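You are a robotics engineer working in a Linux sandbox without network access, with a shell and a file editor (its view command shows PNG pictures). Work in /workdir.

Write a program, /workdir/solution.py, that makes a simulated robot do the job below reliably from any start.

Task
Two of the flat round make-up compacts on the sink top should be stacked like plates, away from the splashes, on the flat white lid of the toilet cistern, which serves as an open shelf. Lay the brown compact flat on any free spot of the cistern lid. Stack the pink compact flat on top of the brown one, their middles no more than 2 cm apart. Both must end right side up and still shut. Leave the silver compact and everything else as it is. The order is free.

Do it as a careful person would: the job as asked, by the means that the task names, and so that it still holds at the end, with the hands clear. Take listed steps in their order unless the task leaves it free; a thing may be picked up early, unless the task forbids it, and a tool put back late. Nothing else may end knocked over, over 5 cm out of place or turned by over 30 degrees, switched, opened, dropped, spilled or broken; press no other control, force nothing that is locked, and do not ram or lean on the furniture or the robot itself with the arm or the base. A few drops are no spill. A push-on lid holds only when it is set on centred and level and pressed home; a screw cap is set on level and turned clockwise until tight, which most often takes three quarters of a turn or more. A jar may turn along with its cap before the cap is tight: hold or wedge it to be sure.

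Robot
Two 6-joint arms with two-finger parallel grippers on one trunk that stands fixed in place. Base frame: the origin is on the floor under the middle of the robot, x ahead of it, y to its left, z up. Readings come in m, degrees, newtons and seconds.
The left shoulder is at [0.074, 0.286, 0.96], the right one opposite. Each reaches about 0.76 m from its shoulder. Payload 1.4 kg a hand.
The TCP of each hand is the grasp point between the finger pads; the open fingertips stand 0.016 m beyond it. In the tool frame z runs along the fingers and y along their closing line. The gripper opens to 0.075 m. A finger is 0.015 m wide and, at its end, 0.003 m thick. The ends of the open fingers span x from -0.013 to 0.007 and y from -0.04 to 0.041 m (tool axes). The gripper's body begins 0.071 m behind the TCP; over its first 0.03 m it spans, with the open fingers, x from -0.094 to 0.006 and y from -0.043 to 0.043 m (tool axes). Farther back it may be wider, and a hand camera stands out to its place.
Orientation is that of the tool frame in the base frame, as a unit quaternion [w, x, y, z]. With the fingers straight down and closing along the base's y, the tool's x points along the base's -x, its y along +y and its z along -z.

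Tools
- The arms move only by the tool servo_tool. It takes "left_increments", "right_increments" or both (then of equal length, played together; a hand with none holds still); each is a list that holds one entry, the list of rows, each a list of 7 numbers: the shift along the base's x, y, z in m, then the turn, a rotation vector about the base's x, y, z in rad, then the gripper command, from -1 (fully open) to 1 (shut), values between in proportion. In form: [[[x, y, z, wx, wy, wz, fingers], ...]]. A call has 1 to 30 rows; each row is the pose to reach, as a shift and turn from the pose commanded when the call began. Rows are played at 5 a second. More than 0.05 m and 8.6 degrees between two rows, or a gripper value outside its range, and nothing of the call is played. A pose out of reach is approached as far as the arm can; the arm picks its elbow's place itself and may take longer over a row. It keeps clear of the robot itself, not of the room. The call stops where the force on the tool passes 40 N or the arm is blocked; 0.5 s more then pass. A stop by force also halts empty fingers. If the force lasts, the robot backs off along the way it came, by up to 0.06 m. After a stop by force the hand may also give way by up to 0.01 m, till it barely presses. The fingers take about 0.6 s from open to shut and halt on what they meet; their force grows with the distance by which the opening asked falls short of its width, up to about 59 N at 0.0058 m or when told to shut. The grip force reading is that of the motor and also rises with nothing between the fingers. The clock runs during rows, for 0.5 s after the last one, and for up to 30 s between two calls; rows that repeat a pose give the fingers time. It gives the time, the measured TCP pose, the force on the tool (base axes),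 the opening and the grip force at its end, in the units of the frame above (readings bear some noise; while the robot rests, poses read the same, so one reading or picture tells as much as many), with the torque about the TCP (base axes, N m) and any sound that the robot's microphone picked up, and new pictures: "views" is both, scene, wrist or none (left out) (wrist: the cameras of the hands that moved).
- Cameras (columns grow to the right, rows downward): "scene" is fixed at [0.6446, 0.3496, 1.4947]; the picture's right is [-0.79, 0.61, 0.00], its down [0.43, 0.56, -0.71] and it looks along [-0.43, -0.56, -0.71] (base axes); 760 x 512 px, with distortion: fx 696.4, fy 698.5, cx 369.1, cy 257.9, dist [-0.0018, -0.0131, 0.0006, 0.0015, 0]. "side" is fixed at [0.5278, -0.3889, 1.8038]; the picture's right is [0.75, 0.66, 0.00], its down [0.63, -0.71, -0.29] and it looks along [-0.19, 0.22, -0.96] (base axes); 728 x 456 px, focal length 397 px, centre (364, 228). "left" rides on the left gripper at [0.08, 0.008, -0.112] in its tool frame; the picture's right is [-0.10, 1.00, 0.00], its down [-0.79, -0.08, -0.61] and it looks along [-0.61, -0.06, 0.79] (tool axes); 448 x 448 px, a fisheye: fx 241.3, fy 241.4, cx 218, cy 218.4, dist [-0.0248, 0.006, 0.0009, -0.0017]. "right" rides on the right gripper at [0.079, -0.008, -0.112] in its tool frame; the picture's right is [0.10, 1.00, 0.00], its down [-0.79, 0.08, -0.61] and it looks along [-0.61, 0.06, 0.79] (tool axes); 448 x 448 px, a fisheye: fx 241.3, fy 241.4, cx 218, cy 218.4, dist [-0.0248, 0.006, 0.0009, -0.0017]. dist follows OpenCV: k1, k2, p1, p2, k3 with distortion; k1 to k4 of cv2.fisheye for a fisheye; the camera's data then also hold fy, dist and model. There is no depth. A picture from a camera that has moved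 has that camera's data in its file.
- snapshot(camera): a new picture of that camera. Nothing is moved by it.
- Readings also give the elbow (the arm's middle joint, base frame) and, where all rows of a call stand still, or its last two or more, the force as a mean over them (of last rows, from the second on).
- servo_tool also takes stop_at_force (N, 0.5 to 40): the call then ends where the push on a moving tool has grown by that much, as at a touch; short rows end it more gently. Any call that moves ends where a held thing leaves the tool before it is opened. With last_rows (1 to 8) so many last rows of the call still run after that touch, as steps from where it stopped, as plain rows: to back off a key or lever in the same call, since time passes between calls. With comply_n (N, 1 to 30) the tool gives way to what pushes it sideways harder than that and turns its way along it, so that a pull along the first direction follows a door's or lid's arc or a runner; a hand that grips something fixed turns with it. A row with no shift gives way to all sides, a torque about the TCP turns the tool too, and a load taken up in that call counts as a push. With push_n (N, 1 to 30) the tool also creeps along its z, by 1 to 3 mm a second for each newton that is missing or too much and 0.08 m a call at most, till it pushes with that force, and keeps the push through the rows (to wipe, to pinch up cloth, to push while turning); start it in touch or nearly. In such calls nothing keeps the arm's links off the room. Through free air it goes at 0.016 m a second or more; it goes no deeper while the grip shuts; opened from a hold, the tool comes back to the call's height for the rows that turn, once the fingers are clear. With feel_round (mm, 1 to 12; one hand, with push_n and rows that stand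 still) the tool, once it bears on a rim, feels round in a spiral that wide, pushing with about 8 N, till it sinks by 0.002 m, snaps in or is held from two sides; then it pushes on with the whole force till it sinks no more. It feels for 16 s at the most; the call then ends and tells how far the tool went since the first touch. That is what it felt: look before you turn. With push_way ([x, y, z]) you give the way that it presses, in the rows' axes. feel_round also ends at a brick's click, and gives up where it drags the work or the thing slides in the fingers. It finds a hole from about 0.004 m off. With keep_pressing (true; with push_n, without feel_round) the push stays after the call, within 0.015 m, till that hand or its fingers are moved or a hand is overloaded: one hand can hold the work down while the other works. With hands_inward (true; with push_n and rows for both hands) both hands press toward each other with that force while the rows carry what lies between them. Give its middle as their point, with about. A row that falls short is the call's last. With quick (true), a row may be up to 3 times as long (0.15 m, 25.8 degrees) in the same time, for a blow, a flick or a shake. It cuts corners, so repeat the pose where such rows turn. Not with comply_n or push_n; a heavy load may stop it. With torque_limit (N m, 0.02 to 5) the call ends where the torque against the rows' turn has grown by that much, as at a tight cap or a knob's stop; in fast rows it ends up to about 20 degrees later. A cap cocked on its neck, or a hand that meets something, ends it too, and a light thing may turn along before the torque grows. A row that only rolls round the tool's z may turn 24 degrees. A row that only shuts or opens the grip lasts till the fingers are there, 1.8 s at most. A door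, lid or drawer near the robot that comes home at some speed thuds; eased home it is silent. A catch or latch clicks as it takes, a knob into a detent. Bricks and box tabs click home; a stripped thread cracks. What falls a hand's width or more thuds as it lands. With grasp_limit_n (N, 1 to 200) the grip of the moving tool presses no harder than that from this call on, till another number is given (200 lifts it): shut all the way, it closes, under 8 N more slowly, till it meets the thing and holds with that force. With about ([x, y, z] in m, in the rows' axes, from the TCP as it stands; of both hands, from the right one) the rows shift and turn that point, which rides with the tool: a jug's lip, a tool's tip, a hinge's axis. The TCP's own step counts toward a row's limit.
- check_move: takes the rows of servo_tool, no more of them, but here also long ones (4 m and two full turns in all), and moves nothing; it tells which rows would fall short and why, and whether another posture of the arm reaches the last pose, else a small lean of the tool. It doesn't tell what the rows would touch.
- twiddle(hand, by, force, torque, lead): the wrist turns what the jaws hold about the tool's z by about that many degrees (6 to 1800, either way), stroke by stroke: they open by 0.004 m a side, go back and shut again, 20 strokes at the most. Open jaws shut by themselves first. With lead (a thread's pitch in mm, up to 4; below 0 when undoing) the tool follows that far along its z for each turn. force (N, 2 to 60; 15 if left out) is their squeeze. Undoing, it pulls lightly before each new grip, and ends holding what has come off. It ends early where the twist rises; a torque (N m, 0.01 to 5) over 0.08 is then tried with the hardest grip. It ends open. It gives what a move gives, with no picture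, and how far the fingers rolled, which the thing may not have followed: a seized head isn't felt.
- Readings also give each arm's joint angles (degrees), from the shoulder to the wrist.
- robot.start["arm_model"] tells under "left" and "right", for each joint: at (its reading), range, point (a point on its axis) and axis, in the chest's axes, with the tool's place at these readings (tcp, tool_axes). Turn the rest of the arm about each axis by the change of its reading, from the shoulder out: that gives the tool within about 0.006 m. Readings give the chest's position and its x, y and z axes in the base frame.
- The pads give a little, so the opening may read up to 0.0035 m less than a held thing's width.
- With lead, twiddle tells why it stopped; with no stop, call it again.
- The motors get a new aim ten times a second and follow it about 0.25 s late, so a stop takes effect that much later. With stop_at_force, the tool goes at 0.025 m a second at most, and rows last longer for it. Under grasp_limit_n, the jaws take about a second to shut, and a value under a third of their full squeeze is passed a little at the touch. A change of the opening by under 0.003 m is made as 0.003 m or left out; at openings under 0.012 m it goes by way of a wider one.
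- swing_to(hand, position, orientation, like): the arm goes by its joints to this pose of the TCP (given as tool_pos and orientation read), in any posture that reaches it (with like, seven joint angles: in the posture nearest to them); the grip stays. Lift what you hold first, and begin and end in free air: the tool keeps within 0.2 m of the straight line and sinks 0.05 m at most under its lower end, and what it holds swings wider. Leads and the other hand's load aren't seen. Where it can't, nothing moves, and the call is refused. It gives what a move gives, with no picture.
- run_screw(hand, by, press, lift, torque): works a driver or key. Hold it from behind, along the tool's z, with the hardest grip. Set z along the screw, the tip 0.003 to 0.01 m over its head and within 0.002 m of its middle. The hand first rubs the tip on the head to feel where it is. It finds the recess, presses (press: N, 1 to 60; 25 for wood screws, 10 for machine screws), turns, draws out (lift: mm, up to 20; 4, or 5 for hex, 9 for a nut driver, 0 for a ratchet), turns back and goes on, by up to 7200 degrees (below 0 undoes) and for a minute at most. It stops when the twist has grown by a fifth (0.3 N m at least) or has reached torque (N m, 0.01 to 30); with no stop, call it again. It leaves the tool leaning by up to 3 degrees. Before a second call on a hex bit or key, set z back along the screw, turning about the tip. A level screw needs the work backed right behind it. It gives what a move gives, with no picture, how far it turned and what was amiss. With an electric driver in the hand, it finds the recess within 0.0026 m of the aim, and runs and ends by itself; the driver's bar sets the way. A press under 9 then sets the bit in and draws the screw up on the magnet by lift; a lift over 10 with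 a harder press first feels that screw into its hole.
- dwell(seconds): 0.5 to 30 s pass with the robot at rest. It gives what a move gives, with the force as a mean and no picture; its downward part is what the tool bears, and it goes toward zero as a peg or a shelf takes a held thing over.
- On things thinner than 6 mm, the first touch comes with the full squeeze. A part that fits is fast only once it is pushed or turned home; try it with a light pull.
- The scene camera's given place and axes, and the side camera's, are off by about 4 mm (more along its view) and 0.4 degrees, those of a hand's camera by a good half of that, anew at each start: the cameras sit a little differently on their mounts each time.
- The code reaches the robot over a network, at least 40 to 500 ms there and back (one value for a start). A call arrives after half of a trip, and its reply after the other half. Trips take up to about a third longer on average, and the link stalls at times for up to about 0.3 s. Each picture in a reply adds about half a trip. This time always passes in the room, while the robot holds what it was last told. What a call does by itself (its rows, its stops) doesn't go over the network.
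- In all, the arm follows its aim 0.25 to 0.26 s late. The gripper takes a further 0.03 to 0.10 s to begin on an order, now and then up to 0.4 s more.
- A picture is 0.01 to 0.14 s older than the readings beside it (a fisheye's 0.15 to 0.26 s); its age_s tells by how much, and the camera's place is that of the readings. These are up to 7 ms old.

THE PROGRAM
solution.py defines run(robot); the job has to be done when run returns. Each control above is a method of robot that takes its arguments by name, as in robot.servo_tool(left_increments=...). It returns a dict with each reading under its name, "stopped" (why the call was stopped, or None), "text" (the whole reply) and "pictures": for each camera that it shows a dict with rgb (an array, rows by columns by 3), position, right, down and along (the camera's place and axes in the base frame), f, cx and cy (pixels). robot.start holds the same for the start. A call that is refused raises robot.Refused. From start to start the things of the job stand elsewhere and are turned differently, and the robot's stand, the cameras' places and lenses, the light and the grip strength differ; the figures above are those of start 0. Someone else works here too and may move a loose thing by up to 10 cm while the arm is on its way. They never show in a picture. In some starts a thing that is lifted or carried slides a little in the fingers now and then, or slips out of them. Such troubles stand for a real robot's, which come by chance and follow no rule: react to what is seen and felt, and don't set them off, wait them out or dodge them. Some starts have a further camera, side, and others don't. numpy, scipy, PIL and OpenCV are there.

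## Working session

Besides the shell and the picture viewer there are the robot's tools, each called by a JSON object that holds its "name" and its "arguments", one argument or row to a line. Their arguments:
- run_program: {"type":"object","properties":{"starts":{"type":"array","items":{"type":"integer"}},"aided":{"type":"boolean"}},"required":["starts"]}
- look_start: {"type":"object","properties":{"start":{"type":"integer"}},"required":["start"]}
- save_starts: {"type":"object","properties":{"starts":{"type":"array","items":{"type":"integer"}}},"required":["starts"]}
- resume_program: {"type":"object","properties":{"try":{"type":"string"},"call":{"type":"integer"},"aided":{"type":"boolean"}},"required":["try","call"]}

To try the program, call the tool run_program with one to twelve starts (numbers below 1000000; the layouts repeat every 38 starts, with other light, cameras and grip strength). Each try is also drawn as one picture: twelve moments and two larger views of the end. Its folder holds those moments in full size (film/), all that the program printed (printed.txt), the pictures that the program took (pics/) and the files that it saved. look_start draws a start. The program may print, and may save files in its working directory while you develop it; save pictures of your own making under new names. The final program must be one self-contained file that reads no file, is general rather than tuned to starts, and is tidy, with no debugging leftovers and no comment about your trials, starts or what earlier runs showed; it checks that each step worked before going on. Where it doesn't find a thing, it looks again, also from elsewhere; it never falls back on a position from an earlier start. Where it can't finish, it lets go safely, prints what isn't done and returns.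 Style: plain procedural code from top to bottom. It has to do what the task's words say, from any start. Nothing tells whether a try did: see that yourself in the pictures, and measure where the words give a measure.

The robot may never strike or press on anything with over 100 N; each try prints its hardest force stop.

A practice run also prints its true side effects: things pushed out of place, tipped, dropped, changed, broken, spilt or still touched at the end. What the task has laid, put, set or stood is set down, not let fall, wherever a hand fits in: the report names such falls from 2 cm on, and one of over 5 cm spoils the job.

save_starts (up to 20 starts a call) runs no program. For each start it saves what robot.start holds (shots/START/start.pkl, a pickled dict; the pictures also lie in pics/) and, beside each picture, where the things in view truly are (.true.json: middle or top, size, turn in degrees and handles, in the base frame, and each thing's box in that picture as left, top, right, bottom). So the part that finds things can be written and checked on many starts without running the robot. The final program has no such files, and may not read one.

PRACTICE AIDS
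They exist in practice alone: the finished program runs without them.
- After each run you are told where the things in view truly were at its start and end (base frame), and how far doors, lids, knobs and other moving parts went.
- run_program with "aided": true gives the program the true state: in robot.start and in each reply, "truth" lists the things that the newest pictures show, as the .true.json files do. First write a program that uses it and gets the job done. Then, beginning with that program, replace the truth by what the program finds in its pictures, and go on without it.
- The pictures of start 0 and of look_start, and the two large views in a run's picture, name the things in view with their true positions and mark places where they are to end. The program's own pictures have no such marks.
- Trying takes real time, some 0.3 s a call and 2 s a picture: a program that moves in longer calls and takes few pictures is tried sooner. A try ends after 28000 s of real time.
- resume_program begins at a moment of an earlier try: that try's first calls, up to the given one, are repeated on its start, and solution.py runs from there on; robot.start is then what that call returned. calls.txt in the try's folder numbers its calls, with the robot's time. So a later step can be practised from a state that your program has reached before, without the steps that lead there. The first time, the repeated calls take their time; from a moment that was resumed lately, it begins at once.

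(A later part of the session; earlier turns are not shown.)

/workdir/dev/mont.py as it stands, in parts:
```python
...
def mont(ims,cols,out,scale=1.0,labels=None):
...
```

```bash
cd /workdir && ls dev runs && cat dev/act.py
```

```text
dev:
act.py
draw.py
lib.py
mont.py
probe_base.py
summ.py
t1.py
t2.py
t3.py
t4.py
t5.py
t6.py
t7.py
t8.py
t9.py
vis.py

runs:
003_start0
004_start2
004_start4
006_start2
006_start4


SHOULDER = {"left": np.array([0.06, 0.3, 0.96]), "right": np.array([0.06, -0.3, 0.96])}
GRIP = np.array([-0.002, 0.0, 0.010])
TIP = np.array([0.006, 0.0, 0.0168])
COUNTER_Z, CISTERN_Z = 0.844, 0.745
NEAR = 0.565
OPEN, SHUT = -1.0, 1.0


def log(bot, tag, *words):  # DEV
    print(f"{bot['now']['t']:6.1f} {tag}", *[np.round(w, 4) if not isinstance(w, str) else w for w in words], file=bot["log"])  # DEV


def flat_way(yaw):
    return np.array([np.cos(yaw), np.sin(yaw), 0.0])


def hand_axes(yaw, tilt, up=UP):
    """Tool axes with a level closing line and the fingers leaning out from straight down toward the heading yaw."""
    across = unit(np.cross(up, flat_way(yaw)))
    along = np.sin(tilt) * np.cross(across, up) - np.cos(tilt) * up
    return np.stack([np.cross(across, along), across, along], 1)


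def bearing(hand, point):
    """Heading and level distance of a point from the arm's base."""
    x, y = (point - SHOULDER[hand])[:2]
    return np.arctan2(y, x), np.hypot(x, y)


def stretch(hand, tcp, axes):
    """The distance from shoulder to wrist for this pose; a straight arm has 0.516."""
    wrist = tcp + axes @ [-0.0434, 0.0, -0.1666] - SHOULDER[hand]
    out = unit(wrist * [1, 1, 0])
    link = unit(out * (axes[:, 2] @ out) + UP * axes[2, 2])
    return np.linalg.norm(wrist - 0.074 * link - 0.02 * out)


def play(bot, hand, rows, **options):
    rows = [[float(v) for v in row] + [bot["grip"][hand]] for row in rows]
    bot["now"] = bot["robot"].servo_tool(**{hand + "_increments": [rows]}, **options)
    bot["all"].append(bot["now"])  # DEV
    p, R = pose(bot["now"], hand)  # DEV
    log(bot, f"  [{len(bot['all']) - 1}] {hand}", p, "F", bot["now"][hand + "_contact_force"], "w", bot["now"][hand + "_width"], bot["now"][hand + "_finger_force"], str(bot["now"]["stopped"] or ""))  # DEV
    return not bot["now"]["stopped"]


def move(bot, hand, tcp, axes=None, step=0.03, **options):
    """Goes straight from the measured pose to this one and comes to rest. False if the robot stopped on the way."""
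    here, now_axes = pose(bot["now"], hand)
    turn = np.zeros(3) if axes is None else Rotation.from_matrix(axes @ now_axes.T).as_rotvec()
    change = np.concatenate([tcp - here, turn])
    count = int(np.clip(np.ceil(max(np.linalg.norm(tcp - here) / step, np.linalg.norm(turn) / 0.1)), 1, 28))
    return play(bot, hand, [change * min(k / count, 1) for k in range(1, count + 3)], **options)


def settle(bot, hand, tcp, axes, tolerance=0.0015, step=0.015):
    """Moves, then takes up what the joints' friction has left over."""
    for _ in range(4):
        if not move(bot, hand, tcp, axes, step):
            return False
        if np.linalg.norm(pose(bot["now"], hand)[0] - tcp) < tolerance:
            break
    return True


def set_fingers(bot, hand, grip, rows=5, **options):
    bot["grip"][hand] = grip
    return play(bot, hand, np.zeros((rows, 6)), **options)


def picture(bot, hand):
    """A picture from the hand at rest."""
    play(bot, hand, np.zeros((1, 6)), views="wrist")
    return hand_view(bot["now"], hand, bot["mount"][hand])


def look(bot, hand, colour, near, spread=0.04):
    """The compact as the hand's camera sees it, in the frame of the arm's readings; None if it isn't near there."""
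    cam = picture(bot, hand)
    for reach in (spread, 0.14):
        heights = near["foot"][2] + np.arange(-0.032, 0.033, 0.008) * min(1.0, reach / 0.04)
        fit = find_compact(cam, colour, grid(near["foot"] - reach, near["foot"] + reach, max(0.003, reach / 25), heights),
                           near["normal"], [0, 0, 0, 0.2, 0.2])
        if fit and fit["quality"] > 0.6:
            _, fit["lettering"], fit["plain"] = read_lid(cam, fit)
            log(bot, "look " + colour, fit["foot"], np.degrees(fit["normal"][:2]).round(1), "q", fit["quality"], "text", np.degrees(fit["lettering"]), fit["plain"])  # DEV
            return fit
    log(bot, "look " + colour, "none")  # DEV
    return None


def least_tilt(hand, point, offset, yaw, lowest, up=UP, limit=0.503):
    """The steepest hand, from the tilt lowest on (degrees), that brings the tool's point offset to point."""
    for tilt in np.radians(np.arange(lowest, 60)):
        axes = hand_axes(yaw, tilt, up)
        if stretch(hand, point - axes @ offset, axes) < limit:
            break
    return tilt


def drag(bot, hand, colour, fit):
    yaw = bearing(hand, fit["foot"])[0]
    ahead = flat_way(yaw)
    for back, above in ((0.05, 0.09), (0.02, 0.045), (0.01, 0.015)):
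        spot = fit["foot"] + THICK * fit["normal"] - 0.012 * ahead
        tilt = least_tilt(hand, spot, TIP, yaw, 40, fit["normal"])
        axes = hand_axes(yaw, tilt, fit["normal"])
        settle(bot, hand, spot - axes @ TIP - (back - 0.01) * ahead + above * fit["normal"], axes, 0.004, 0.03)
        fit = look(bot, hand, colour, fit)
        log(bot, "tilt", np.degrees(tilt))
        if fit is None:
            return
        if above < 0.05 and bot["grip"][hand] == OPEN:
            set_fingers(bot, hand, 0.8)
    spot = fit["foot"] + THICK * fit["normal"] - 0.012 * ahead
    settle(bot, hand, spot - axes @ TIP + 0.003 * UP, axes, 0.003)
    play(bot, hand, np.zeros((6, 6)), push_n=3, push_way=[0, 0, -1], views="wrist")
    for k in range(2):
        play(bot, hand, [[-0.005 * j, 0, 0, 0, 0, 0] for j in range(1, 8)], push_n=3, push_way=[0, 0, -1], views="wrist")
        log(bot, "true", str([(t["centre"], t["yaw"]) for t in bot["now"]["truth"] if t["name"] == "blush compact"]))
    move(bot, hand, pose(bot["now"], hand)[0] + 0.05 * UP, views="wrist")
    log(bot, "true", str([(t["centre"], t["yaw"]) for t in bot["now"]["truth"] if t["name"] == "blush compact"]))


def plan_grasp(fit):
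    """Heading and tilt for the grasp: within reach, and with the tab clear of the fingers."""
    radial = bearing("right", fit["foot"])[0]
    plans = []
    for swing in np.radians(np.arange(-45, 46, 5)):
        yaw = radial + swing
        tilt = least_tilt("right", fit["foot"] + 0.012 * UP, GRIP, yaw, 25, fit["normal"], 0.492)
        tab = np.degrees(np.arcsin(abs(np.cos(fit["lettering"] - yaw))))
        plans.append((abs(np.degrees(swing)) + 4 * max(0, tab - 35) + 2 * np.degrees(tilt), yaw, tilt))
    return min(plans)[1:]


def grasp(bot, colour, fit):
    hand = "right"
    yaw, tilt = bearing(hand, fit["foot"])[0], np.radians(25)
    for k, (back, above) in enumerate(((0.04, 0.09), (0.03, 0.04), (0.028, 0.003), (0.014, 0.001), (0.0, 0.0))):
        axes = hand_axes(yaw, tilt, fit["normal"])
        low = fit["foot"] - back * np.cross(axes[:, 1], fit["normal"]) + (above + 0.002 + (axes @ (GRIP - TIP)) @ fit["normal"]) * fit["normal"]
        settle(bot, hand, low - axes @ GRIP, axes, 0.0015 + above / 10, 0.03 if k < 2 else 0.01)
        fit = look(bot, hand, colour, fit, 0.04 if k < 2 else 0.015)
        if fit is None:
            return None
        tcp, axes = pose(bot["now"], hand)
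        log(bot, "rel", (axes.T @ (fit["foot"] - tcp)) * 1000, "tips", [(tcp + axes @ (TIP + [0, s * 0.0375, 0]) - fit["foot"]) @ fit["normal"] * 1000 for s in (-1, 1)])
        if k == 0:
            yaw, tilt = plan_grasp(fit)
            log(bot, "plan", np.degrees([yaw, tilt]))
    set_fingers(bot, hand, SHUT, 8, grasp_limit_n=30, views="wrist")
    move(bot, hand, pose(bot["now"], hand)[0] + 0.04 * UP, step=0.01)
    fit["foot"] = fit["foot"] + 0.04 * UP
    fit = look(bot, hand, colour, fit, 0.015)
    tcp, axes = pose(bot["now"], hand)
    log(bot, "held", (axes.T @ (fit["foot"] - tcp)) * 1000, axes.T @ fit["normal"])
    return tilt, axes.T @ (fit["foot"] - tcp), axes.T @ fit["normal"]


def run(robot):
    bot = {"robot": robot, "now": robot.start, "grip": {"left": OPEN, "right": OPEN}}
    bot.update(log=open("log.txt", "w"), all=[robot.start])  # DEV
    bot["mount"] = {hand: measure_mount(robot.start, hand)[0] for hand in SHOULDER}
    try:
        true = {t["name"] + "top" * ("top" in t): t for t in robot.start["truth"]}
        fits = {c: {"foot": np.array(true[n]["centre"]) - [0, 0, .005], "normal": UP} for c, n in (("brown", "bronzer compact"), ("pink", "blush compact"))}
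        move(bot, "left", np.array([0.27, 0.3, 1.03]))
        tilt, foot, normal = grasp(bot, "brown", fits["brown"])
        spot = np.array(true["cistern lidtop"]["top"]) + [0.01, 0.12, 0]
        axes = hand_axes(np.radians(-30), tilt)
        move(bot, "right", spot - axes @ foot + 0.15 * UP, axes, 0.02)
        move(bot, "right", spot - axes @ foot + 0.035 * UP, axes, 0.02, views="both")
        for k in range(5):
            play(bot, "right", np.zeros((5, 6)), push_n=3, push_way=[0, 0, -1], views="wrist")
            log(bot, "true", str([(t["centre"], t["tilt"]) for t in bot["now"]["truth"] if t["name"] == "bronzer compact"]))
        set_fingers(bot, "right", OPEN, views="wrist")
        move(bot, "right", pose(bot["now"], "right")[0] + 0.03 * UP - 0.03 * flat_way(np.radians(-30)), step=0.01, views="wrist")
        log(bot, "true", str([(t["centre"], t["tilt"]) for t in bot["now"]["truth"] if t["name"] == "bronzer compact"]))
        move(bot, "right", pose(bot["now"], "right")[0] + 0.2 * UP)
        drag(bot, "right" if bearing("right", fits["pink"]["foot"])[1] < 0.69 else "left", "pink", fits["pink"])
    finally:
        import pickle
        bot["log"].close()
        pickle.dump(bot["all"], open("log.pkl", "wb"))
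```

```bash
cd /workdir && cat dev/vis.py
```

```text
import cv2
import numpy as np
from scipy.spatial.transform import Rotation

UP = np.array([0.0, 0.0, 1.0])
RADIUS, THICK = 0.035, 0.0175
PROFILE = [(0.034, 0.0), (0.035, 0.001), (0.035, 0.0155), (0.0333, 0.0175)]


def unit(v):
    return v / np.linalg.norm(v, axis=-1, keepdims=True)


def compass(count):
    turn = np.linspace(0, 2 * np.pi, count, endpoint=False)
    return np.stack([np.cos(turn), np.sin(turn)], 1)


def project(cam, points):
    """Pixels (..., 2) of base-frame points (..., 3)."""
    d = np.asarray(points, float) - cam["position"]
    x, y, z = d @ cam["right"], d @ cam["down"], d @ cam["along"]
    k = cam.get("dist", np.zeros(5))
    if cam.get("model") == "fisheye":
        r = np.hypot(x, y) + 1e-9
        t = np.arctan2(r, z)
        t2 = t * t
        gain = t * (1 + t2 * (k[0] + t2 * (k[1] + t2 * (k[2] + t2 * k[3])))) / r
        u, v = x * gain, y * gain
    else:
        a, b = np.clip(x / np.maximum(z, 1e-3), -1.5, 1.5), np.clip(y / np.maximum(z, 1e-3), -1.5, 1.5)
        r2 = a * a + b * b
        gain = 1 + r2 * (k[0] + r2 * (k[1] + r2 * k[4]))
        u = a * gain + 2 * k[2] * a * b + k[3] * (r2 + 2 * a * a)
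        v = b * gain + k[2] * (r2 + 2 * b * b) + 2 * k[3] * a * b
    return np.stack([cam["f"] * u + cam["cx"], cam.get("fy", cam["f"]) * v + cam["cy"]], -1)


def sample(image, pixels):
    """Values of a float picture at pixels (..., 2); 0 outside it."""
    flat = pixels.reshape(-1, 2).astype(np.float32)
    grid = np.resize(flat, (-(-len(flat) // 256), 256, 2))
    values = cv2.remap(image, grid, None, cv2.INTER_LINEAR)
    return values.reshape(-1, *image.shape[2:])[:len(flat)].reshape(pixels.shape[:-1] + image.shape[2:])


def shades(rgb):
    """Redness, yellowness and brightness, as logarithms, so that light and colour cast only shift them."""
    r, g, b = np.moveaxis(np.log(np.maximum(rgb, 0) + 8.0), -1, 0)
    return r - g, g - b, (r + g) / 2


def tint(rgb, colour):
    """A value that is higher on a compact of this colour than on what surrounds it."""
    red, yellow, bright = shades(rgb)
    if colour == "pink":
        return 0.8 * red - 0.6 * yellow
    return red + 0.3 * yellow - 0.1 * np.maximum(bright, 4.0)


def has_colour(rgb, colour):
    red, yellow, bright = shades(rgb)
    if colour == "pink":
        return (red - yellow > 0.14) & (red > 0.1) & (yellow < 0.17) & (bright > 4.0)
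    return (red > 0.2) & (yellow > 0.03) & (red + yellow > 0.4) & (bright < 5.1)


def candidates(cam, colour, places, count):
    """Those of the places (n, 3) where a compact of this colour would stand out best from its ground."""
    picture = cv2.GaussianBlur(cam["rgb"].astype(np.float32), (0, 0), 1.2)
    tints = tint(picture, colour).astype(np.float32)
    coloured = has_colour(picture, colour).astype(np.float32)
    share = sample(cv2.blur(coloured, (9, 9)), project(cam, places + UP * THICK * 0.7))
    places = places[share > 0.2]
    if not len(places):
        return []
    out = compass(20) @ level_axes(UP)
    behind = (places - cam["position"]) @ out.T > 0
    rim = places[:, None] + behind[..., None] * UP * THICK
    inner, outer = project(cam, rim + out * (RADIUS - 0.007)), project(cam, rim + out * (RADIUS + 0.007))
    seen = ~hidden(cam, rim + out * RADIUS)
    count_seen = np.maximum(seen.sum(1), 15)
    step = np.clip(sample(tints, inner) - sample(tints, outer), -0.1, 0.2)
    score = (step * seen).sum(1) * (sample(coloured, inner) * seen).sum(1) / count_seen ** 2
    best = []
    while len(best) < count and score.max() > 0.03:
        best.append(places[score.argmax()])
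        score[np.linalg.norm((places - best[-1])[:, :2], axis=1) < 0.03] = 0
    return best


def level_axes(normal):
    """Two axes in the plane with this normal, close to the base's x and y."""
    second = unit(np.cross(normal, [1.0, 0.0, 0.0]))
    return np.stack([np.cross(second, normal), second])


def surface(foot, normal):
    """Points on the rims of a compact whose underside has its middle at foot."""
    ring = compass(120) @ level_axes(normal)
    return np.concatenate([foot + r * ring + h * normal for r, h in PROFILE])


def outline(cam, foot, normal, ways):
    """For each direction in the picture, the compact's outermost pixel and the point that it shows."""
    points = surface(foot, normal)
    pixels = project(cam, points)
    outermost = (pixels @ ways.T).argmax(0)
    return pixels[outermost], points[outermost]


def cover(cam, point_sets):
    """A mask of the pixels that these convex bodies take up."""
    mask = np.zeros(cam["rgb"].shape[:2], np.float32)
    for points in point_sets:
        cv2.fillConvexPoly(mask, cv2.convexHull(np.round(project(cam, points)).astype(np.int32)), 1.0)
    return cv2.dilate(mask, np.ones((7, 7)))


def hidden(cam, points):
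    """Which of the points lie behind the camera's own fingers or behind another compact."""
    pixels = project(cam, points)
    rows, columns = cam["rgb"].shape[:2]
    unseen = ((pixels < 2) | (pixels > [columns - 3, rows - 3])).any(-1)
    if "fingers" in cam:
        aside = np.abs((points - cam["tcp"]) @ cam["closing"]) > cam["width"] / 2 + 0.001
        unseen |= aside & (sample(cam["fingers"], pixels) > 0)
    if "screen" in cam:
        unseen |= sample(cam["screen"], pixels) > 0
    return unseen


def robust_step(guess, misses, slopes, weight, firmness, scale):
    """Solves misses + slopes @ step = 0, paying little heed to misses beyond scale; firmness pulls the result to 0."""
    step = np.zeros(len(guess))
    for _ in range(8):
        w = weight / (1 + ((misses + slopes @ step) / scale) ** 2) ** 1.5
        step = -np.linalg.solve(slopes.T @ (slopes * w[:, None]) + np.diag(firmness ** 2 + 1e-4),
                                slopes.T @ (w * misses) + firmness ** 2 * guess)
    return guess + step


def fit_compact(cam, colour, foot, normal, firmness):
    """Fits the compact's outline to the picture; firmness says how far its axis and height are known."""
    picture = cv2.GaussianBlur(cam["rgb"].astype(np.float32), (0, 0), 0.7)
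    fine, leans = compass(360), level_axes(normal)
    guess = np.zeros(5)

    def posed(g):
        return foot + g[:3] * 0.001, unit(normal + np.radians(g[3:]) @ leans)

    for window in (12, 10, 7, 4, 2.5, 2):
        rim, points = outline(cam, *posed(guess), fine)
        length = np.cumsum(np.minimum(np.linalg.norm(rim - np.roll(rim, 1, 0), axis=1), 4) + 0.05)
        chosen = np.searchsorted(length, np.linspace(0, length[-1], 64, endpoint=False))
        ways, rim, seen = fine[chosen], rim[chosen], ~hidden(cam, points[chosen])
        window = max(2.0, window * min(1.0, length[-1] / 250))
        steps = np.arange(-window - 2, window + 2.1, 0.5)
        lines = rim[:, None] + steps[:, None] * ways[:, None]
        across = ways[:, None, ::-1] * [1, -1]
        colours = np.mean([sample(picture, lines + s * across) for s in (-2, -1, 0, 1, 2)], 0)
        tints = tint(colours, colour)
        fall = np.maximum(tints[:, :-8] - tints[:, 8:], 0)
        slope = np.linalg.norm(colours[:, 3:-5] - colours[:, 5:-3], axis=-1) / (colours[:, 4:-4].mean(-1) + 30)
        strength = fall * np.sqrt(slope) * np.exp(-0.5 * (steps[4:-4] / window) ** 2)
        peak = strength.argmax(1)
        near = (np.abs(np.arange(strength.shape[1]) - peak[:, None]) <= 2) * strength ** 2 + 1e-12
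        reach = (rim * ways).sum(1) + (near * steps[4:-4]).sum(1) / near.sum(1)
        weight = np.clip(fall[np.arange(64), peak] / 0.08, 0, 1) * seen

        def misses(g):
            return (outline(cam, *posed(g), ways)[0] * ways).sum(1) - reach

        slopes = np.stack([misses(guess + 0.2 * e) - misses(guess - 0.2 * e) for e in np.eye(5)], 1) / 0.4
        guess = robust_step(guess, misses(guess), slopes, weight, firmness * max(1, window / 3), window / 2)
    quality = np.sum(weight * (np.abs(misses(guess)) < 1.0)) / max(seen.sum(), 44)
    return {"foot": posed(guess)[0], "normal": posed(guess)[1], "quality": quality}


def read_lid(cam, fit):
    """The lid's colour, the heading of its lettering and how plainly that shows. The tab sits square to it."""
    steps = np.arange(-0.028, 0.0281, 0.001)
    flat = np.stack(np.meshgrid(steps, steps, indexing="ij"), -1).reshape(-1, 2)
    flat = flat[np.linalg.norm(flat, axis=1) <= 0.028]
    points = fit["foot"] + THICK * fit["normal"] + flat @ level_axes(fit["normal"])
    seen = ~hidden(cam, points)
    if seen.mean() < 0.3:
        return None, 0.0, 0.0
    flat, colours = flat[seen], sample(cam["rgb"].astype(np.float32), project(cam, points[seen]))
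    bright = shades(colours)[2]
    x, y = flat.T / 0.028
    terms = np.stack([x * 0 + 1, x, y, x * x, x * y, y * y], 1)
    marks = robust_step(np.zeros(6), np.median(bright) - bright, terms, np.ones(len(x)), np.ones(6), 0.06)
    marks = np.abs(bright - np.median(bright) - terms @ marks)
    headings = np.radians(np.arange(0, 180, 3))
    along, across = flat @ [np.cos(headings), np.sin(headings)], flat @ [-np.sin(headings), np.cos(headings)]
    band = np.exp(-0.5 * (across / 0.003) ** 2) * (np.abs(along) < 0.018) * (np.abs(along) > 0.004)
    ink = marks @ band / (band.sum(0) + 1e-6)
    return np.median(colours, 0), headings[ink.argmax()], ink.max() / (np.median(ink) + 0.005)


def find_compact(cam, colour, places, normal, firmness, count=3):
    fits = [fit_compact(cam, colour, p, normal, np.array(firmness)) for p in candidates(cam, colour, places, count)]
    return max(fits, key=lambda fit: fit["quality"], default=None)


def grid(low, high, step, heights):
    axes = np.arange(low[0], high[0], step), np.arange(low[1], high[1], step), heights
    return np.stack(np.meshgrid(*axes, indexing="ij"), -1).reshape(-1, 3)


FINGER_FACE = [(0.006, 0.0168), (-0.007, 0.0168), (-0.0155, 0.007), (-0.026, -0.009), (-0.05, -0.045), (0.006, -0.06)]
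FINGER_BACK = [(0.0168, 0.0028), (0.014, 0.0033), (0.0, 0.0058), (-0.01, 0.008), (-0.02, 0.0121), (-0.04, 0.0207),
               (-0.06, 0.026)]


def finger_edges(side, width):
    """The inner and the outer edge of a finger, as its camera sees them, in tool axes."""
    inner = np.array([(x, side * (width / 2 + 0.0005), z) for x, z in FINGER_FACE])
    outer = np.array([(0.006, side * (width / 2 + thick), z) for z, thick in FINGER_BACK])
    return inner, outer


def pose(reading, hand):
    w, x, y, z = reading[hand + "_orientation"]
    return np.array(reading[hand + "_tool_pos"], float), Rotation.from_quat([x, y, z, w]).as_matrix()


def hand_view(reading, hand, mount):
    """The hand's picture, with the camera's place corrected by mount and with a mask of the fingers."""
    tcp, axes = pose(reading, hand)
    width = reading[hand + "_width"]
    cam = dict(reading["pictures"][hand], tcp=tcp, closing=axes[:, 1], width=width)
    cam["position"] = cam["position"] + axes @ mount
    cam["fingers"] = cover(cam, [tcp + np.concatenate(finger_edges(side, width)) @ axes.T for side in (-1, 1)])
    return cam


def measure_mount(reading, hand):
    """How far the hand's camera sits off its given place (tool axes), from where the open fingers show."""
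    tcp, axes = pose(reading, hand)
    cam = reading["pictures"][hand]
    grey = cv2.GaussianBlur(cam["rgb"].astype(np.float32).mean(2), (0, 0), 0.8)
    starts, ends, turns = [], [], []
    for side in (-1, 1):
        inner, outer = finger_edges(side, reading[hand + "_width"])
        for edge, turn in ((inner[:4], -side), (outer[:6], side)):
            starts += list(edge[:-1])
            ends += list(edge[1:])
            turns += [turn] * (len(edge) - 1)
    starts, ends = tcp + np.array(starts) @ axes.T, tcp + np.array(ends) @ axes.T
    points = np.concatenate([starts + share * (ends - starts) for share in (0.2, 0.4, 0.6, 0.8)])
    ways = unit(project(cam, ends) - project(cam, starts))[:, ::-1] * [1, -1] * np.array(turns)[:, None]
    ways = np.tile(ways, (4, 1))
    guess = np.zeros(3)

    def shown(g):
        return project(cam, points - axes @ g * 0.001)

    for window in (10, 6, 3, 2):
        steps = np.arange(-window - 1, window + 1.1, 0.25)
        lines = sample(grey, shown(guess)[:, None] + steps[:, None] * ways[:, None])
        rise = np.maximum(lines[:, 8:] - lines[:, :-8], 0) * (lines[:, :-8] < 150)
        near = (np.abs(np.arange(rise.shape[1]) - rise.argmax(1)[:, None]) <= 3) * rise ** 2 + 1e-9
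        misses = -(near * steps[4:-4]).sum(1) / near.sum(1)
        weight = np.clip((rise.max(1) - 4) / 12, 0, 1)
        slopes = np.stack([((shown(guess + e) - shown(guess)) * ways).sum(1) for e in np.eye(3)], 1)
        guess = robust_step(guess, misses, slopes, weight, np.full(3, 0.25), window / 3)
    return guess * 0.001, np.mean(weight * (np.abs(misses) < 1.0))
```

```bash
cd /workdir && ls runs/006_start2 runs/006_start2/pics && cat runs/006_start2/log.txt && echo ------- && cat runs/006_start4/log.txt
```

```text
runs/006_start2:
calls.txt
film
film.png
log.pkl
log.txt
pics
printed.txt
solution.py

runs/006_start2/pics:
000_left.json
000_left.png
000_right.json
000_right.png
000_scene.json
000_scene.png
000_side.json
000_side.png
003_right.json
003_right.png
007_right.json
007_right.png
013_right.json
013_right.png
016_right.json
016_right.png
018_right.json
018_right.png
019_right.json
019_right.png
022_right.json
022_right.png
025_right.json
025_right.png
025_scene.json
025_scene.png
026_right.json
026_right.png
027_right.json
027_right.png
028_right.json
028_right.png
029_right.json
029_right.png
031_right.json
031_right.png
032_right.json
032_right.png
033_right.json
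033_right.png
040_right.json
040_right.png
042_right.json
042_right.png
048_right.json
048_right.png
051_right.json
051_right.png
053_right.json
053_right.png
054_right.json
054_right.png
055_right.json
055_right.png
   1.8   [1] left [0.2724 0.3004 1.0304] F [2.5 1.8 0.9] w 0.0749 0.0 
   4.3   [2] right [ 0.405  -0.0596  0.9544] F [-3.3 -3.2 -0.4] w 0.0749 0.0 
   5.1   [3] right [ 0.405  -0.0596  0.9544] F [-1.7 -1.9 -0.7] w 0.0749 0.2 
   5.1 look brown [ 0.4469 -0.0099  0.8551] [-1.5 -5.6] q 1.0 text 93.0 4.5469
   5.1 rel [-15.0152  16.9346 116.5638] tips [89.309  84.7464]
   5.1 plan [36.8623 25.    ]
   6.6   [4] right [ 0.4208 -0.0358  0.916 ] F [ 0.9 -1.1  0.8] w 0.0749 0.1 
   7.8   [5] right [ 0.4167 -0.0373  0.9107] F [1.3 1.2 1.5] w 0.0749 0.0 
   8.5   [6] right [ 0.4166 -0.0373  0.9107] F [-0.2  0.7  1.4] w 0.0749 0.0 
   8.5 look brown [0.4242 0.0101 0.8574] [-1.9 -6.4] q 1.0 text 93.0 4.3505
   8.5 rel [-2.7979 29.9351 65.1383] tips [41.0786 40.421 ]
  10.6   [7] right [ 0.3951 -0.0137  0.8796] F [ 0.9 -0.4  2.1] w 0.0749 0.0 
  11.8   [8] right [ 0.3947 -0.0125  0.875 ] F [ 0.1 -2.6  0.6] w 0.0749 0.0 
  12.9   [9] right [ 0.3954 -0.0125  0.875 ] F [-1.4 -1.5  1.2] w 0.0749 0.0 
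  14.1   [10] right [ 0.3955 -0.0128  0.875 ] F [-3.1 -1.7 -0.8] w 0.0749 0.0 
  14.9   [11] right [ 0.3956 -0.0127  0.875 ] F [-2.6 -1.1  0.3] w 0.0749 0.1 
  14.9 look brown [0.4208 0.0065 0.857 ] [-0.9 -6.4] q 0.9844 text 90.0 3.464
  14.9 rel [-18.3436  -0.9025  31.5145] tips [3.1282 2.2974]
  16.3   [12] right [ 0.4041 -0.0073  0.8773] F [-3.7 -2.  -0.5] w 0.0749 0.1 
  17.1   [13] right [ 0.4041 -0.0073  0.8773] F [-3.6 -3.3 -0.9] w 0.0749 0.0 
  17.1 look brown [0.4207 0.0049 0.8564] [-0.9 -6.3] q 0.9375 text 90.0 3.5758
  17.1 rel [-7.3196 -1.7588 28.3559] tips [4.7538 4.4434]
  18.5   [14] right [ 4.146e-01 -8.000e-04  8.750e-01] F [-4.2 -3.8 -0.6] w 0.0749 0.2 
  19.3   [15] right [ 4.147e-01 -8.000e-04  8.750e-01] F [-4.7 -3.6 -0.3] w 0.0749 0.1 
  19.3 look brown [0.4198 0.0042 0.8559] [-0.4 -6.1] q 0.9531 text 90.0 4.0908
  19.3 rel [ 3.2109 -0.4396 20.1644] tips [2.0787 1.6118]
  22.0   [16] right [ 0.4157 -0.0013  0.875 ] F [-2.4  0.4  0.6] w 0.0686 31.9 
  23.9   [17] right [ 0.4136 -0.0032  0.9004] F [ 0.2 -0.3 -2.9] w 0.0686 31.5 
  24.7   [18] right [ 0.4136 -0.0032  0.9005] F [ 0.5  0.3 -2.5] w 0.0686 31.5 
  24.7 look brown [0.4184 0.0025 0.8808] [ 0.8 -5.3] q 0.9688 text 90.0 3.9344
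  24.7 held [ 2.6446  0.237  20.9282] [-0.4196 -0.0047 -0.9077]
  28.6   [19] right [ 0.4288 -0.2745  0.9205] F [-0.5 -0.1 -3.2] w 0.0683 29.7 
  31.0   [20] right [ 0.4327 -0.2786  0.8095] F [0.2 0.2 1. ] w 0.0683 29.4 
  32.6   [21] right [ 0.4327 -0.2786  0.796 ] F [-0.1  1.2  1.2] w 0.0683 29.4 
  32.6 true [([0.435, -0.284, 0.778], 5)]
  34.2   [22] right [ 0.4327 -0.2785  0.7813] F [0.4 1.1 1.4] w 0.0683 29.4 
  34.2 true [([0.435, -0.284, 0.763], 5)]
  35.8   [23] right [ 0.4342 -0.2784  0.769 ] F [-1.4 -0.3  3.3] w 0.0683 29.5 
  35.8 true [([0.436, -0.284, 0.751], 5)]
  37.4   [24] right [ 0.4354 -0.2782  0.7685] F [-2.1  0.6  6.2] w 0.0683 29.2 
  37.4 true [([0.438, -0.284, 0.751], 4)]
  39.0   [25] right [ 0.4355 -0.2784  0.7683] F [-1.6  1.1  8. ] w 0.0683 29.3 
  39.0 true [([0.438, -0.284, 0.751], 4)]
  40.7   [26] right [ 0.4362 -0.2781  0.7678] F [-2.4  0.4  6.5] w 0.0749 0.1 
  42.7   [27] right [ 0.4063 -0.2649  0.7861] F [ 2.6  0.4 -1.8] w 0.0749 0.0 
  42.7 true [([0.432, -0.282, 0.749], 2)]
  45.1   [28] right [ 0.4051 -0.2638  0.9812] F [ 0.2 -0.4 -1.8] w 0.0749 0.0 
  48.1   [29] right [ 0.5986 -0.0613  0.9774] F [-9.9 -4.  -4.3] w 0.0749 0.0 
  49.3   [30] right [ 0.5985 -0.0593  0.9743] F [-6.9 -3.1 -2.1] w 0.0749 0.1 
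  50.4   [31] right [ 0.5983 -0.0591  0.9673] F [-0.8 -1.2  1.1] w 0.0749 0.0 
  51.2   [32] right [ 0.5983 -0.0591  0.9672] F [ 0.3 -0.3  0.4] w 0.0749 0.0 
  51.2 look pink [ 0.6557 -0.0174  0.8651] [-3.  -5.9] q 1.0 text 96.0 3.7726
  51.2 tilt 41.0
  52.6   [33] right [ 0.6247 -0.0369  0.94  ] F [-14.7  -6.9  -3.4] w 0.0749 0.0 
  53.4   [34] right [ 0.625  -0.0361  0.9403] F [3.  0.6 1.5] w 0.0749 0.1 
  53.4 look pink [ 0.6547 -0.0204  0.8636] [-2.7 -6.3] q 1.0 text 96.0 3.3182
  53.4 tilt 40.0
  57.5   [35] right [ 0.6234 -0.0346  0.9393] F [-0.8 -0.9  0.4] w 0.0074 0.2 
  58.9   [36] right [ 0.6324 -0.0328  0.9098] F [-7.7 -3.   0. ] w 0.0074 0.1 
  60.0   [37] right [ 0.6384 -0.0325  0.9108] F [-0.5 -0.4  0.5] w 0.0074 0.0 
  60.8   [38] right [ 0.6384 -0.0325  0.9108] F [-0.5  0.3  0.3] w 0.0074 0.0 
  60.8 look pink [ 0.6541 -0.0244  0.863 ] [-2.5 -6.3] q 1.0 text 96.0 2.7406
  60.8 tilt 40.0
  62.1   [39] right [ 0.6374 -0.035   0.8968] F [13.7  6.   1.7] w 0.0074 0.1 
  63.2   [40] right [ 0.6368 -0.0353  0.8968] F [6.7 3.8 0.1] w 0.0074 0.1 
  65.0   [41] right [ 0.6386 -0.0347  0.8956] F [7.6 2.9 2.6] w 0.0074 0.0 
  67.0   [42] right [ 0.6185 -0.0301  0.8949] F [6.1 2.4 3.8] w 0.0074 0.0 
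  67.0 true [([0.649, -0.035, 0.849], -81.0)]
  69.0   [43] right [ 0.5802 -0.0297  0.877 ] F [6.3 2.2 2.8] w 0.0074 0.0 
  69.0 true [([0.654, -0.039, 0.852], -86.0)]
  70.4   [44] right [ 0.5618 -0.0393  0.8882] F [ 0.3 -0.7 -2.3] w 0.0074 0.1 
  70.4 true [([0.659, -0.037, 0.849], -80.0)]
-------
   2.0   [1] left [0.2719 0.2991 1.0264] F [ 0.4  0.9 -2. ] w 0.075 0.0 
   4.6   [2] right [ 0.4451 -0.0051  0.9574] F [-1.2 -2.5  0.1] w 0.075 0.0 
   5.4   [3] right [ 0.4451 -0.005   0.9574] F [-1.5 -1.9  0.2] w 0.075 0.1 
   5.4 look brown [0.4856 0.034  0.8443] [-2.7 -0.2] q 1.0 text 114.0 4.7431
   5.4 rel [ -2.1683   6.9645 126.1382] tips [96.4255 98.0526]
   5.4 plan [38.1218 25.    ]
   7.0   [4] right [0.4565 0.0149 0.9058] F [-0.5 -0.7  1. ] w 0.075 0.1 
   8.0   [5] right [0.4564 0.0149 0.9057] F [ 0.1 -1.1  1.9] w 0.075 0.0 
   8.0 look brown [0.4838 0.0332 0.8456] [-2.3 -0.4] q 1.0 text 114.0 4.4098
   8.0 rel [-1.759  -1.4449 68.4561] tips [43.4987 43.4732]
   9.9   [6] right [0.4543 0.0129 0.8678] F [1.5 2.1 1.8] w 0.075 0.2 
  11.2   [7] right [0.4544 0.0122 0.8665] F [-1.1 -1.3  2. ] w 0.075 0.0 
  12.4   [8] right [0.4548 0.0112 0.865 ] F [-5.  -3.2  0.3] w 0.075 0.1 
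  13.6   [9] right [0.4559 0.012  0.8657] F [-0.8 -1.8 -0.8] w 0.075 0.1 
  14.4   [10] right [0.4559 0.012  0.8657] F [-1.9 -0.7  0.8] w 0.075 0.1 
  14.4 look brown [0.484  0.0319 0.8465] [-2.1 -0.2] q 0.9688 text 114.0 4.1051
  14.4 rel [-22.0281  -1.3135  32.6211] tips [2.4059 2.4992]
  15.9   [11] right [0.467  0.0204 0.8677] F [-6.5 -3.5 -1.1] w 0.075 0.0 
  16.8   [12] right [0.467  0.0204 0.8677] F [-4.7 -3.4 -1.2] w 0.075 0.1 
  16.8 look brown [0.4825 0.0306 0.8469] [-1.5  0.5] q 0.9687 text 114.0 3.5154
  16.8 rel [-7.0428 -1.13   26.8913] tips [3.2399 3.4672]
  18.3   [13] right [0.4776 0.028  0.866 ] F [-5.4 -4.8 -0.3] w 0.075 0.0 
  19.1   [14] right [0.4776 0.028  0.866 ] F [-5.4 -4.8 -0.7] w 0.075 0.0 
  19.1 look brown [0.4824 0.0302 0.847 ] [-1.6  0.4] q 0.9001 text 114.0 3.9553
  19.1 rel [ 3.7853 -0.8024 19.3321] tips [1.3179 1.3754]
  22.1   [15] right [0.4775 0.0282 0.8661] F [-1.7 -1.3  0.6] w 0.0675 30.2 
  24.1   [16] right [0.4753 0.0253 0.8941] F [-3.4 -1.1 -2.3] w 0.0675 30.1 
  24.9   [17] right [0.4753 0.0253 0.8942] F [-3.1 -1.6 -1.2] w 0.0675 29.9 
  24.9 look brown [0.4801 0.0287 0.8743] [-0.8  0.9] q 0.9836 text 114.0 3.7877
  24.9 held [ 2.9937  0.1733 20.5372] [-0.4172 -0.0036 -0.9088]
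  28.6   [18] right [ 0.4815 -0.227   0.9171] F [ 3.   1.1 -0.8] w 0.0675 29.8 
  30.9   [19] right [ 0.4803 -0.2277  0.8102] F [2.  1.1 0.8] w 0.0675 29.7 
  32.6   [20] right [ 0.4807 -0.2276  0.7964] F [2.3 1.9 2. ] w 0.0675 30.2 
  32.6 true [([0.484, -0.23, 0.782], 2)]
  34.2   [21] right [ 0.4806 -0.2278  0.7826] F [0.8 0.2 2.1] w 0.0675 30.1 
  34.2 true [([0.484, -0.23, 0.768], 2)]
  35.9   [22] right [ 0.4805 -0.2277  0.7676] F [-0.4  0.5  1.2] w 0.0675 30.2 
  35.9 true [([0.484, -0.23, 0.753], 2)]
  37.6   [23] right [ 0.4811 -0.2275  0.7652] F [-1.5 -0.8  5.3] w 0.0675 29.9 
  37.6 true [([0.485, -0.23, 0.751], 2)]
  39.2   [24] right [ 0.4812 -0.2276  0.7651] F [-0.1  0.4  6.2] w 0.0675 30.3 
  39.2 true [([0.485, -0.23, 0.751], 2)]
  41.5   [25] right [ 0.4808 -0.2271  0.7657] F [0.4 0.2 0.3] w 0.075 0.0 
  43.6   [26] right [ 0.4565 -0.2139  0.781 ] F [ 3.9  0.4 -1.6] w 0.075 0.0 
  43.6 true [([0.484, -0.23, 0.749], 2)]
  46.1   [27] right [ 0.4538 -0.2138  0.9766] F [-1.  -0.5 -2.7] w 0.075 0.0 
  50.1   [28] left [0.6411 0.0793 0.9702] F [-6.8  3.7 -1.3] w 0.075 0.1 
  51.3   [29] left [0.6466 0.0751 0.9675] F [-7.6  3.  -1. ] w 0.075 0.1 
  52.1   [30] left [0.6466 0.0751 0.9676] F [-8.   1.9 -1.7] w 0.075 0.0 
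  52.1 look pink [0.7022 0.0547 0.833 ] [ 2.6 -1.2] q 1.0 text 174.0 4.207
  52.1 tilt 50.0
  53.9   [31] left [0.6755 0.0637 0.914 ] F [-5.4  1.2 -0.2] w 0.075 0.1 
  54.7   [32] left [0.6755 0.0637 0.9139] F [-4.7  2.5  0.9] w 0.075 0.0 
  54.7 look pink [0.7053 0.0542 0.8351] [ 2.9 -1.3] q 1.0 text 174.0 3.5271
  54.7 tilt 53.0
  56.9   [33] left [0.678  0.0622 0.9151] F [-5.1  1.8  0.5] w 0.008 0.1 
  58.3   [34] left [0.6877 0.0592 0.8861] F [-0.4  0.1  1.2] w 0.008 0.0 
  59.1   [35] left [0.6877 0.0593 0.886 ] F [-0.1  0.9  1.8] w 0.008 0.0 
  59.1 look pink [0.7073 0.0544 0.8353] [ 3.  -1.3] q 1.0 text 177.0 2.4727
  59.1 tilt 54.0
  60.6   [36] left [0.6882 0.0603 0.8723] F [-2.4  1.   0.6] w 0.008 0.0 
  62.5   [37] left [0.6945 0.0583 0.8681] F [ 0.8 -0.7  3. ] w 0.008 0.0 
  64.6   [38] left [0.6768 0.0543 0.8657] F [ 7.  -1.8  3.4] w 0.008 0.1 
  64.6 true [([0.703, 0.053, 0.849], -6.0)]
  66.7   [39] left [0.6489 0.0557 0.8506] F [11.1 -3.   3.7] w 0.008 0.0 
  66.7 true [([0.703, 0.053, 0.849], -6.0)]
  68.2   [40] left [0.6233 0.0664 0.8524] F [ 1.9  0.3 -0.2] w 0.008 0.0 
  68.2 true [([0.703, 0.053, 0.849], -6.0)]
```

```bash
cd /workdir && cat dev/mont.py && python3 -c "
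import sys; sys.path.insert(0,'dev')
from mont import mont
import cv2, numpy as np
from PIL import Image
ims=[np.array(Image.open(f'runs/006_start2/pics/{n}_right.png').convert('RGB')) for n in ['048','051','053','054','055']]
import glob
f=sorted(glob.glob('runs/006_start4/pics/*_left.png'))
print(f)
ims+=[np.array(Image.open(x).convert('RGB')) for x in f[-5:]]
mont(ims,5,'/tmp/m.png',0.8)
"
```

```text
import sys,cv2,numpy as np
def mont(ims,cols,out,scale=1.0,labels=None):
    h=max(i.shape[0] for i in ims); w=max(i.shape[1] for i in ims)
    rows=(len(ims)+cols-1)//cols
    M=np.zeros((rows*h,cols*w,3),np.uint8)
    for k,i in enumerate(ims):
        i=i.copy()
        if labels: cv2.putText(i,str(labels[k]),(5,25),0,0.8,(0,255,255),2)
        M[k//cols*h:k//cols*h+i.shape[0],k%cols*w:k%cols*w+i.shape[1]]=i
    if scale!=1: M=cv2.resize(M,None,fx=scale,fy=scale,interpolation=cv2.INTER_AREA if scale<1 else cv2.INTER_CUBIC)
    cv2.imwrite(out,M)
if __name__=='__main__':
    cam=sys.argv[1]; ss=[int(x) for x in sys.argv[4:]]
    mont([cv2.imread(f'shots/{s}/pics/000_{cam}.png') for s in ss],int(sys.argv[2]),'/tmp/m_%s.png'%cam,float(sys.argv[3]),ss)
['runs/006_start4/pics/000_left.png', 'runs/006_start4/pics/038_left.png', 'runs/006_start4/pics/040_left.png', 'runs/006_start4/pics/044_left.png', 'runs/006_start4/pics/046_left.png', 'runs/006_start4/pics/048_left.png', 'runs/006_start4/pics/049_left.png', 'runs/006_start4/pics/050_left.png']
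```

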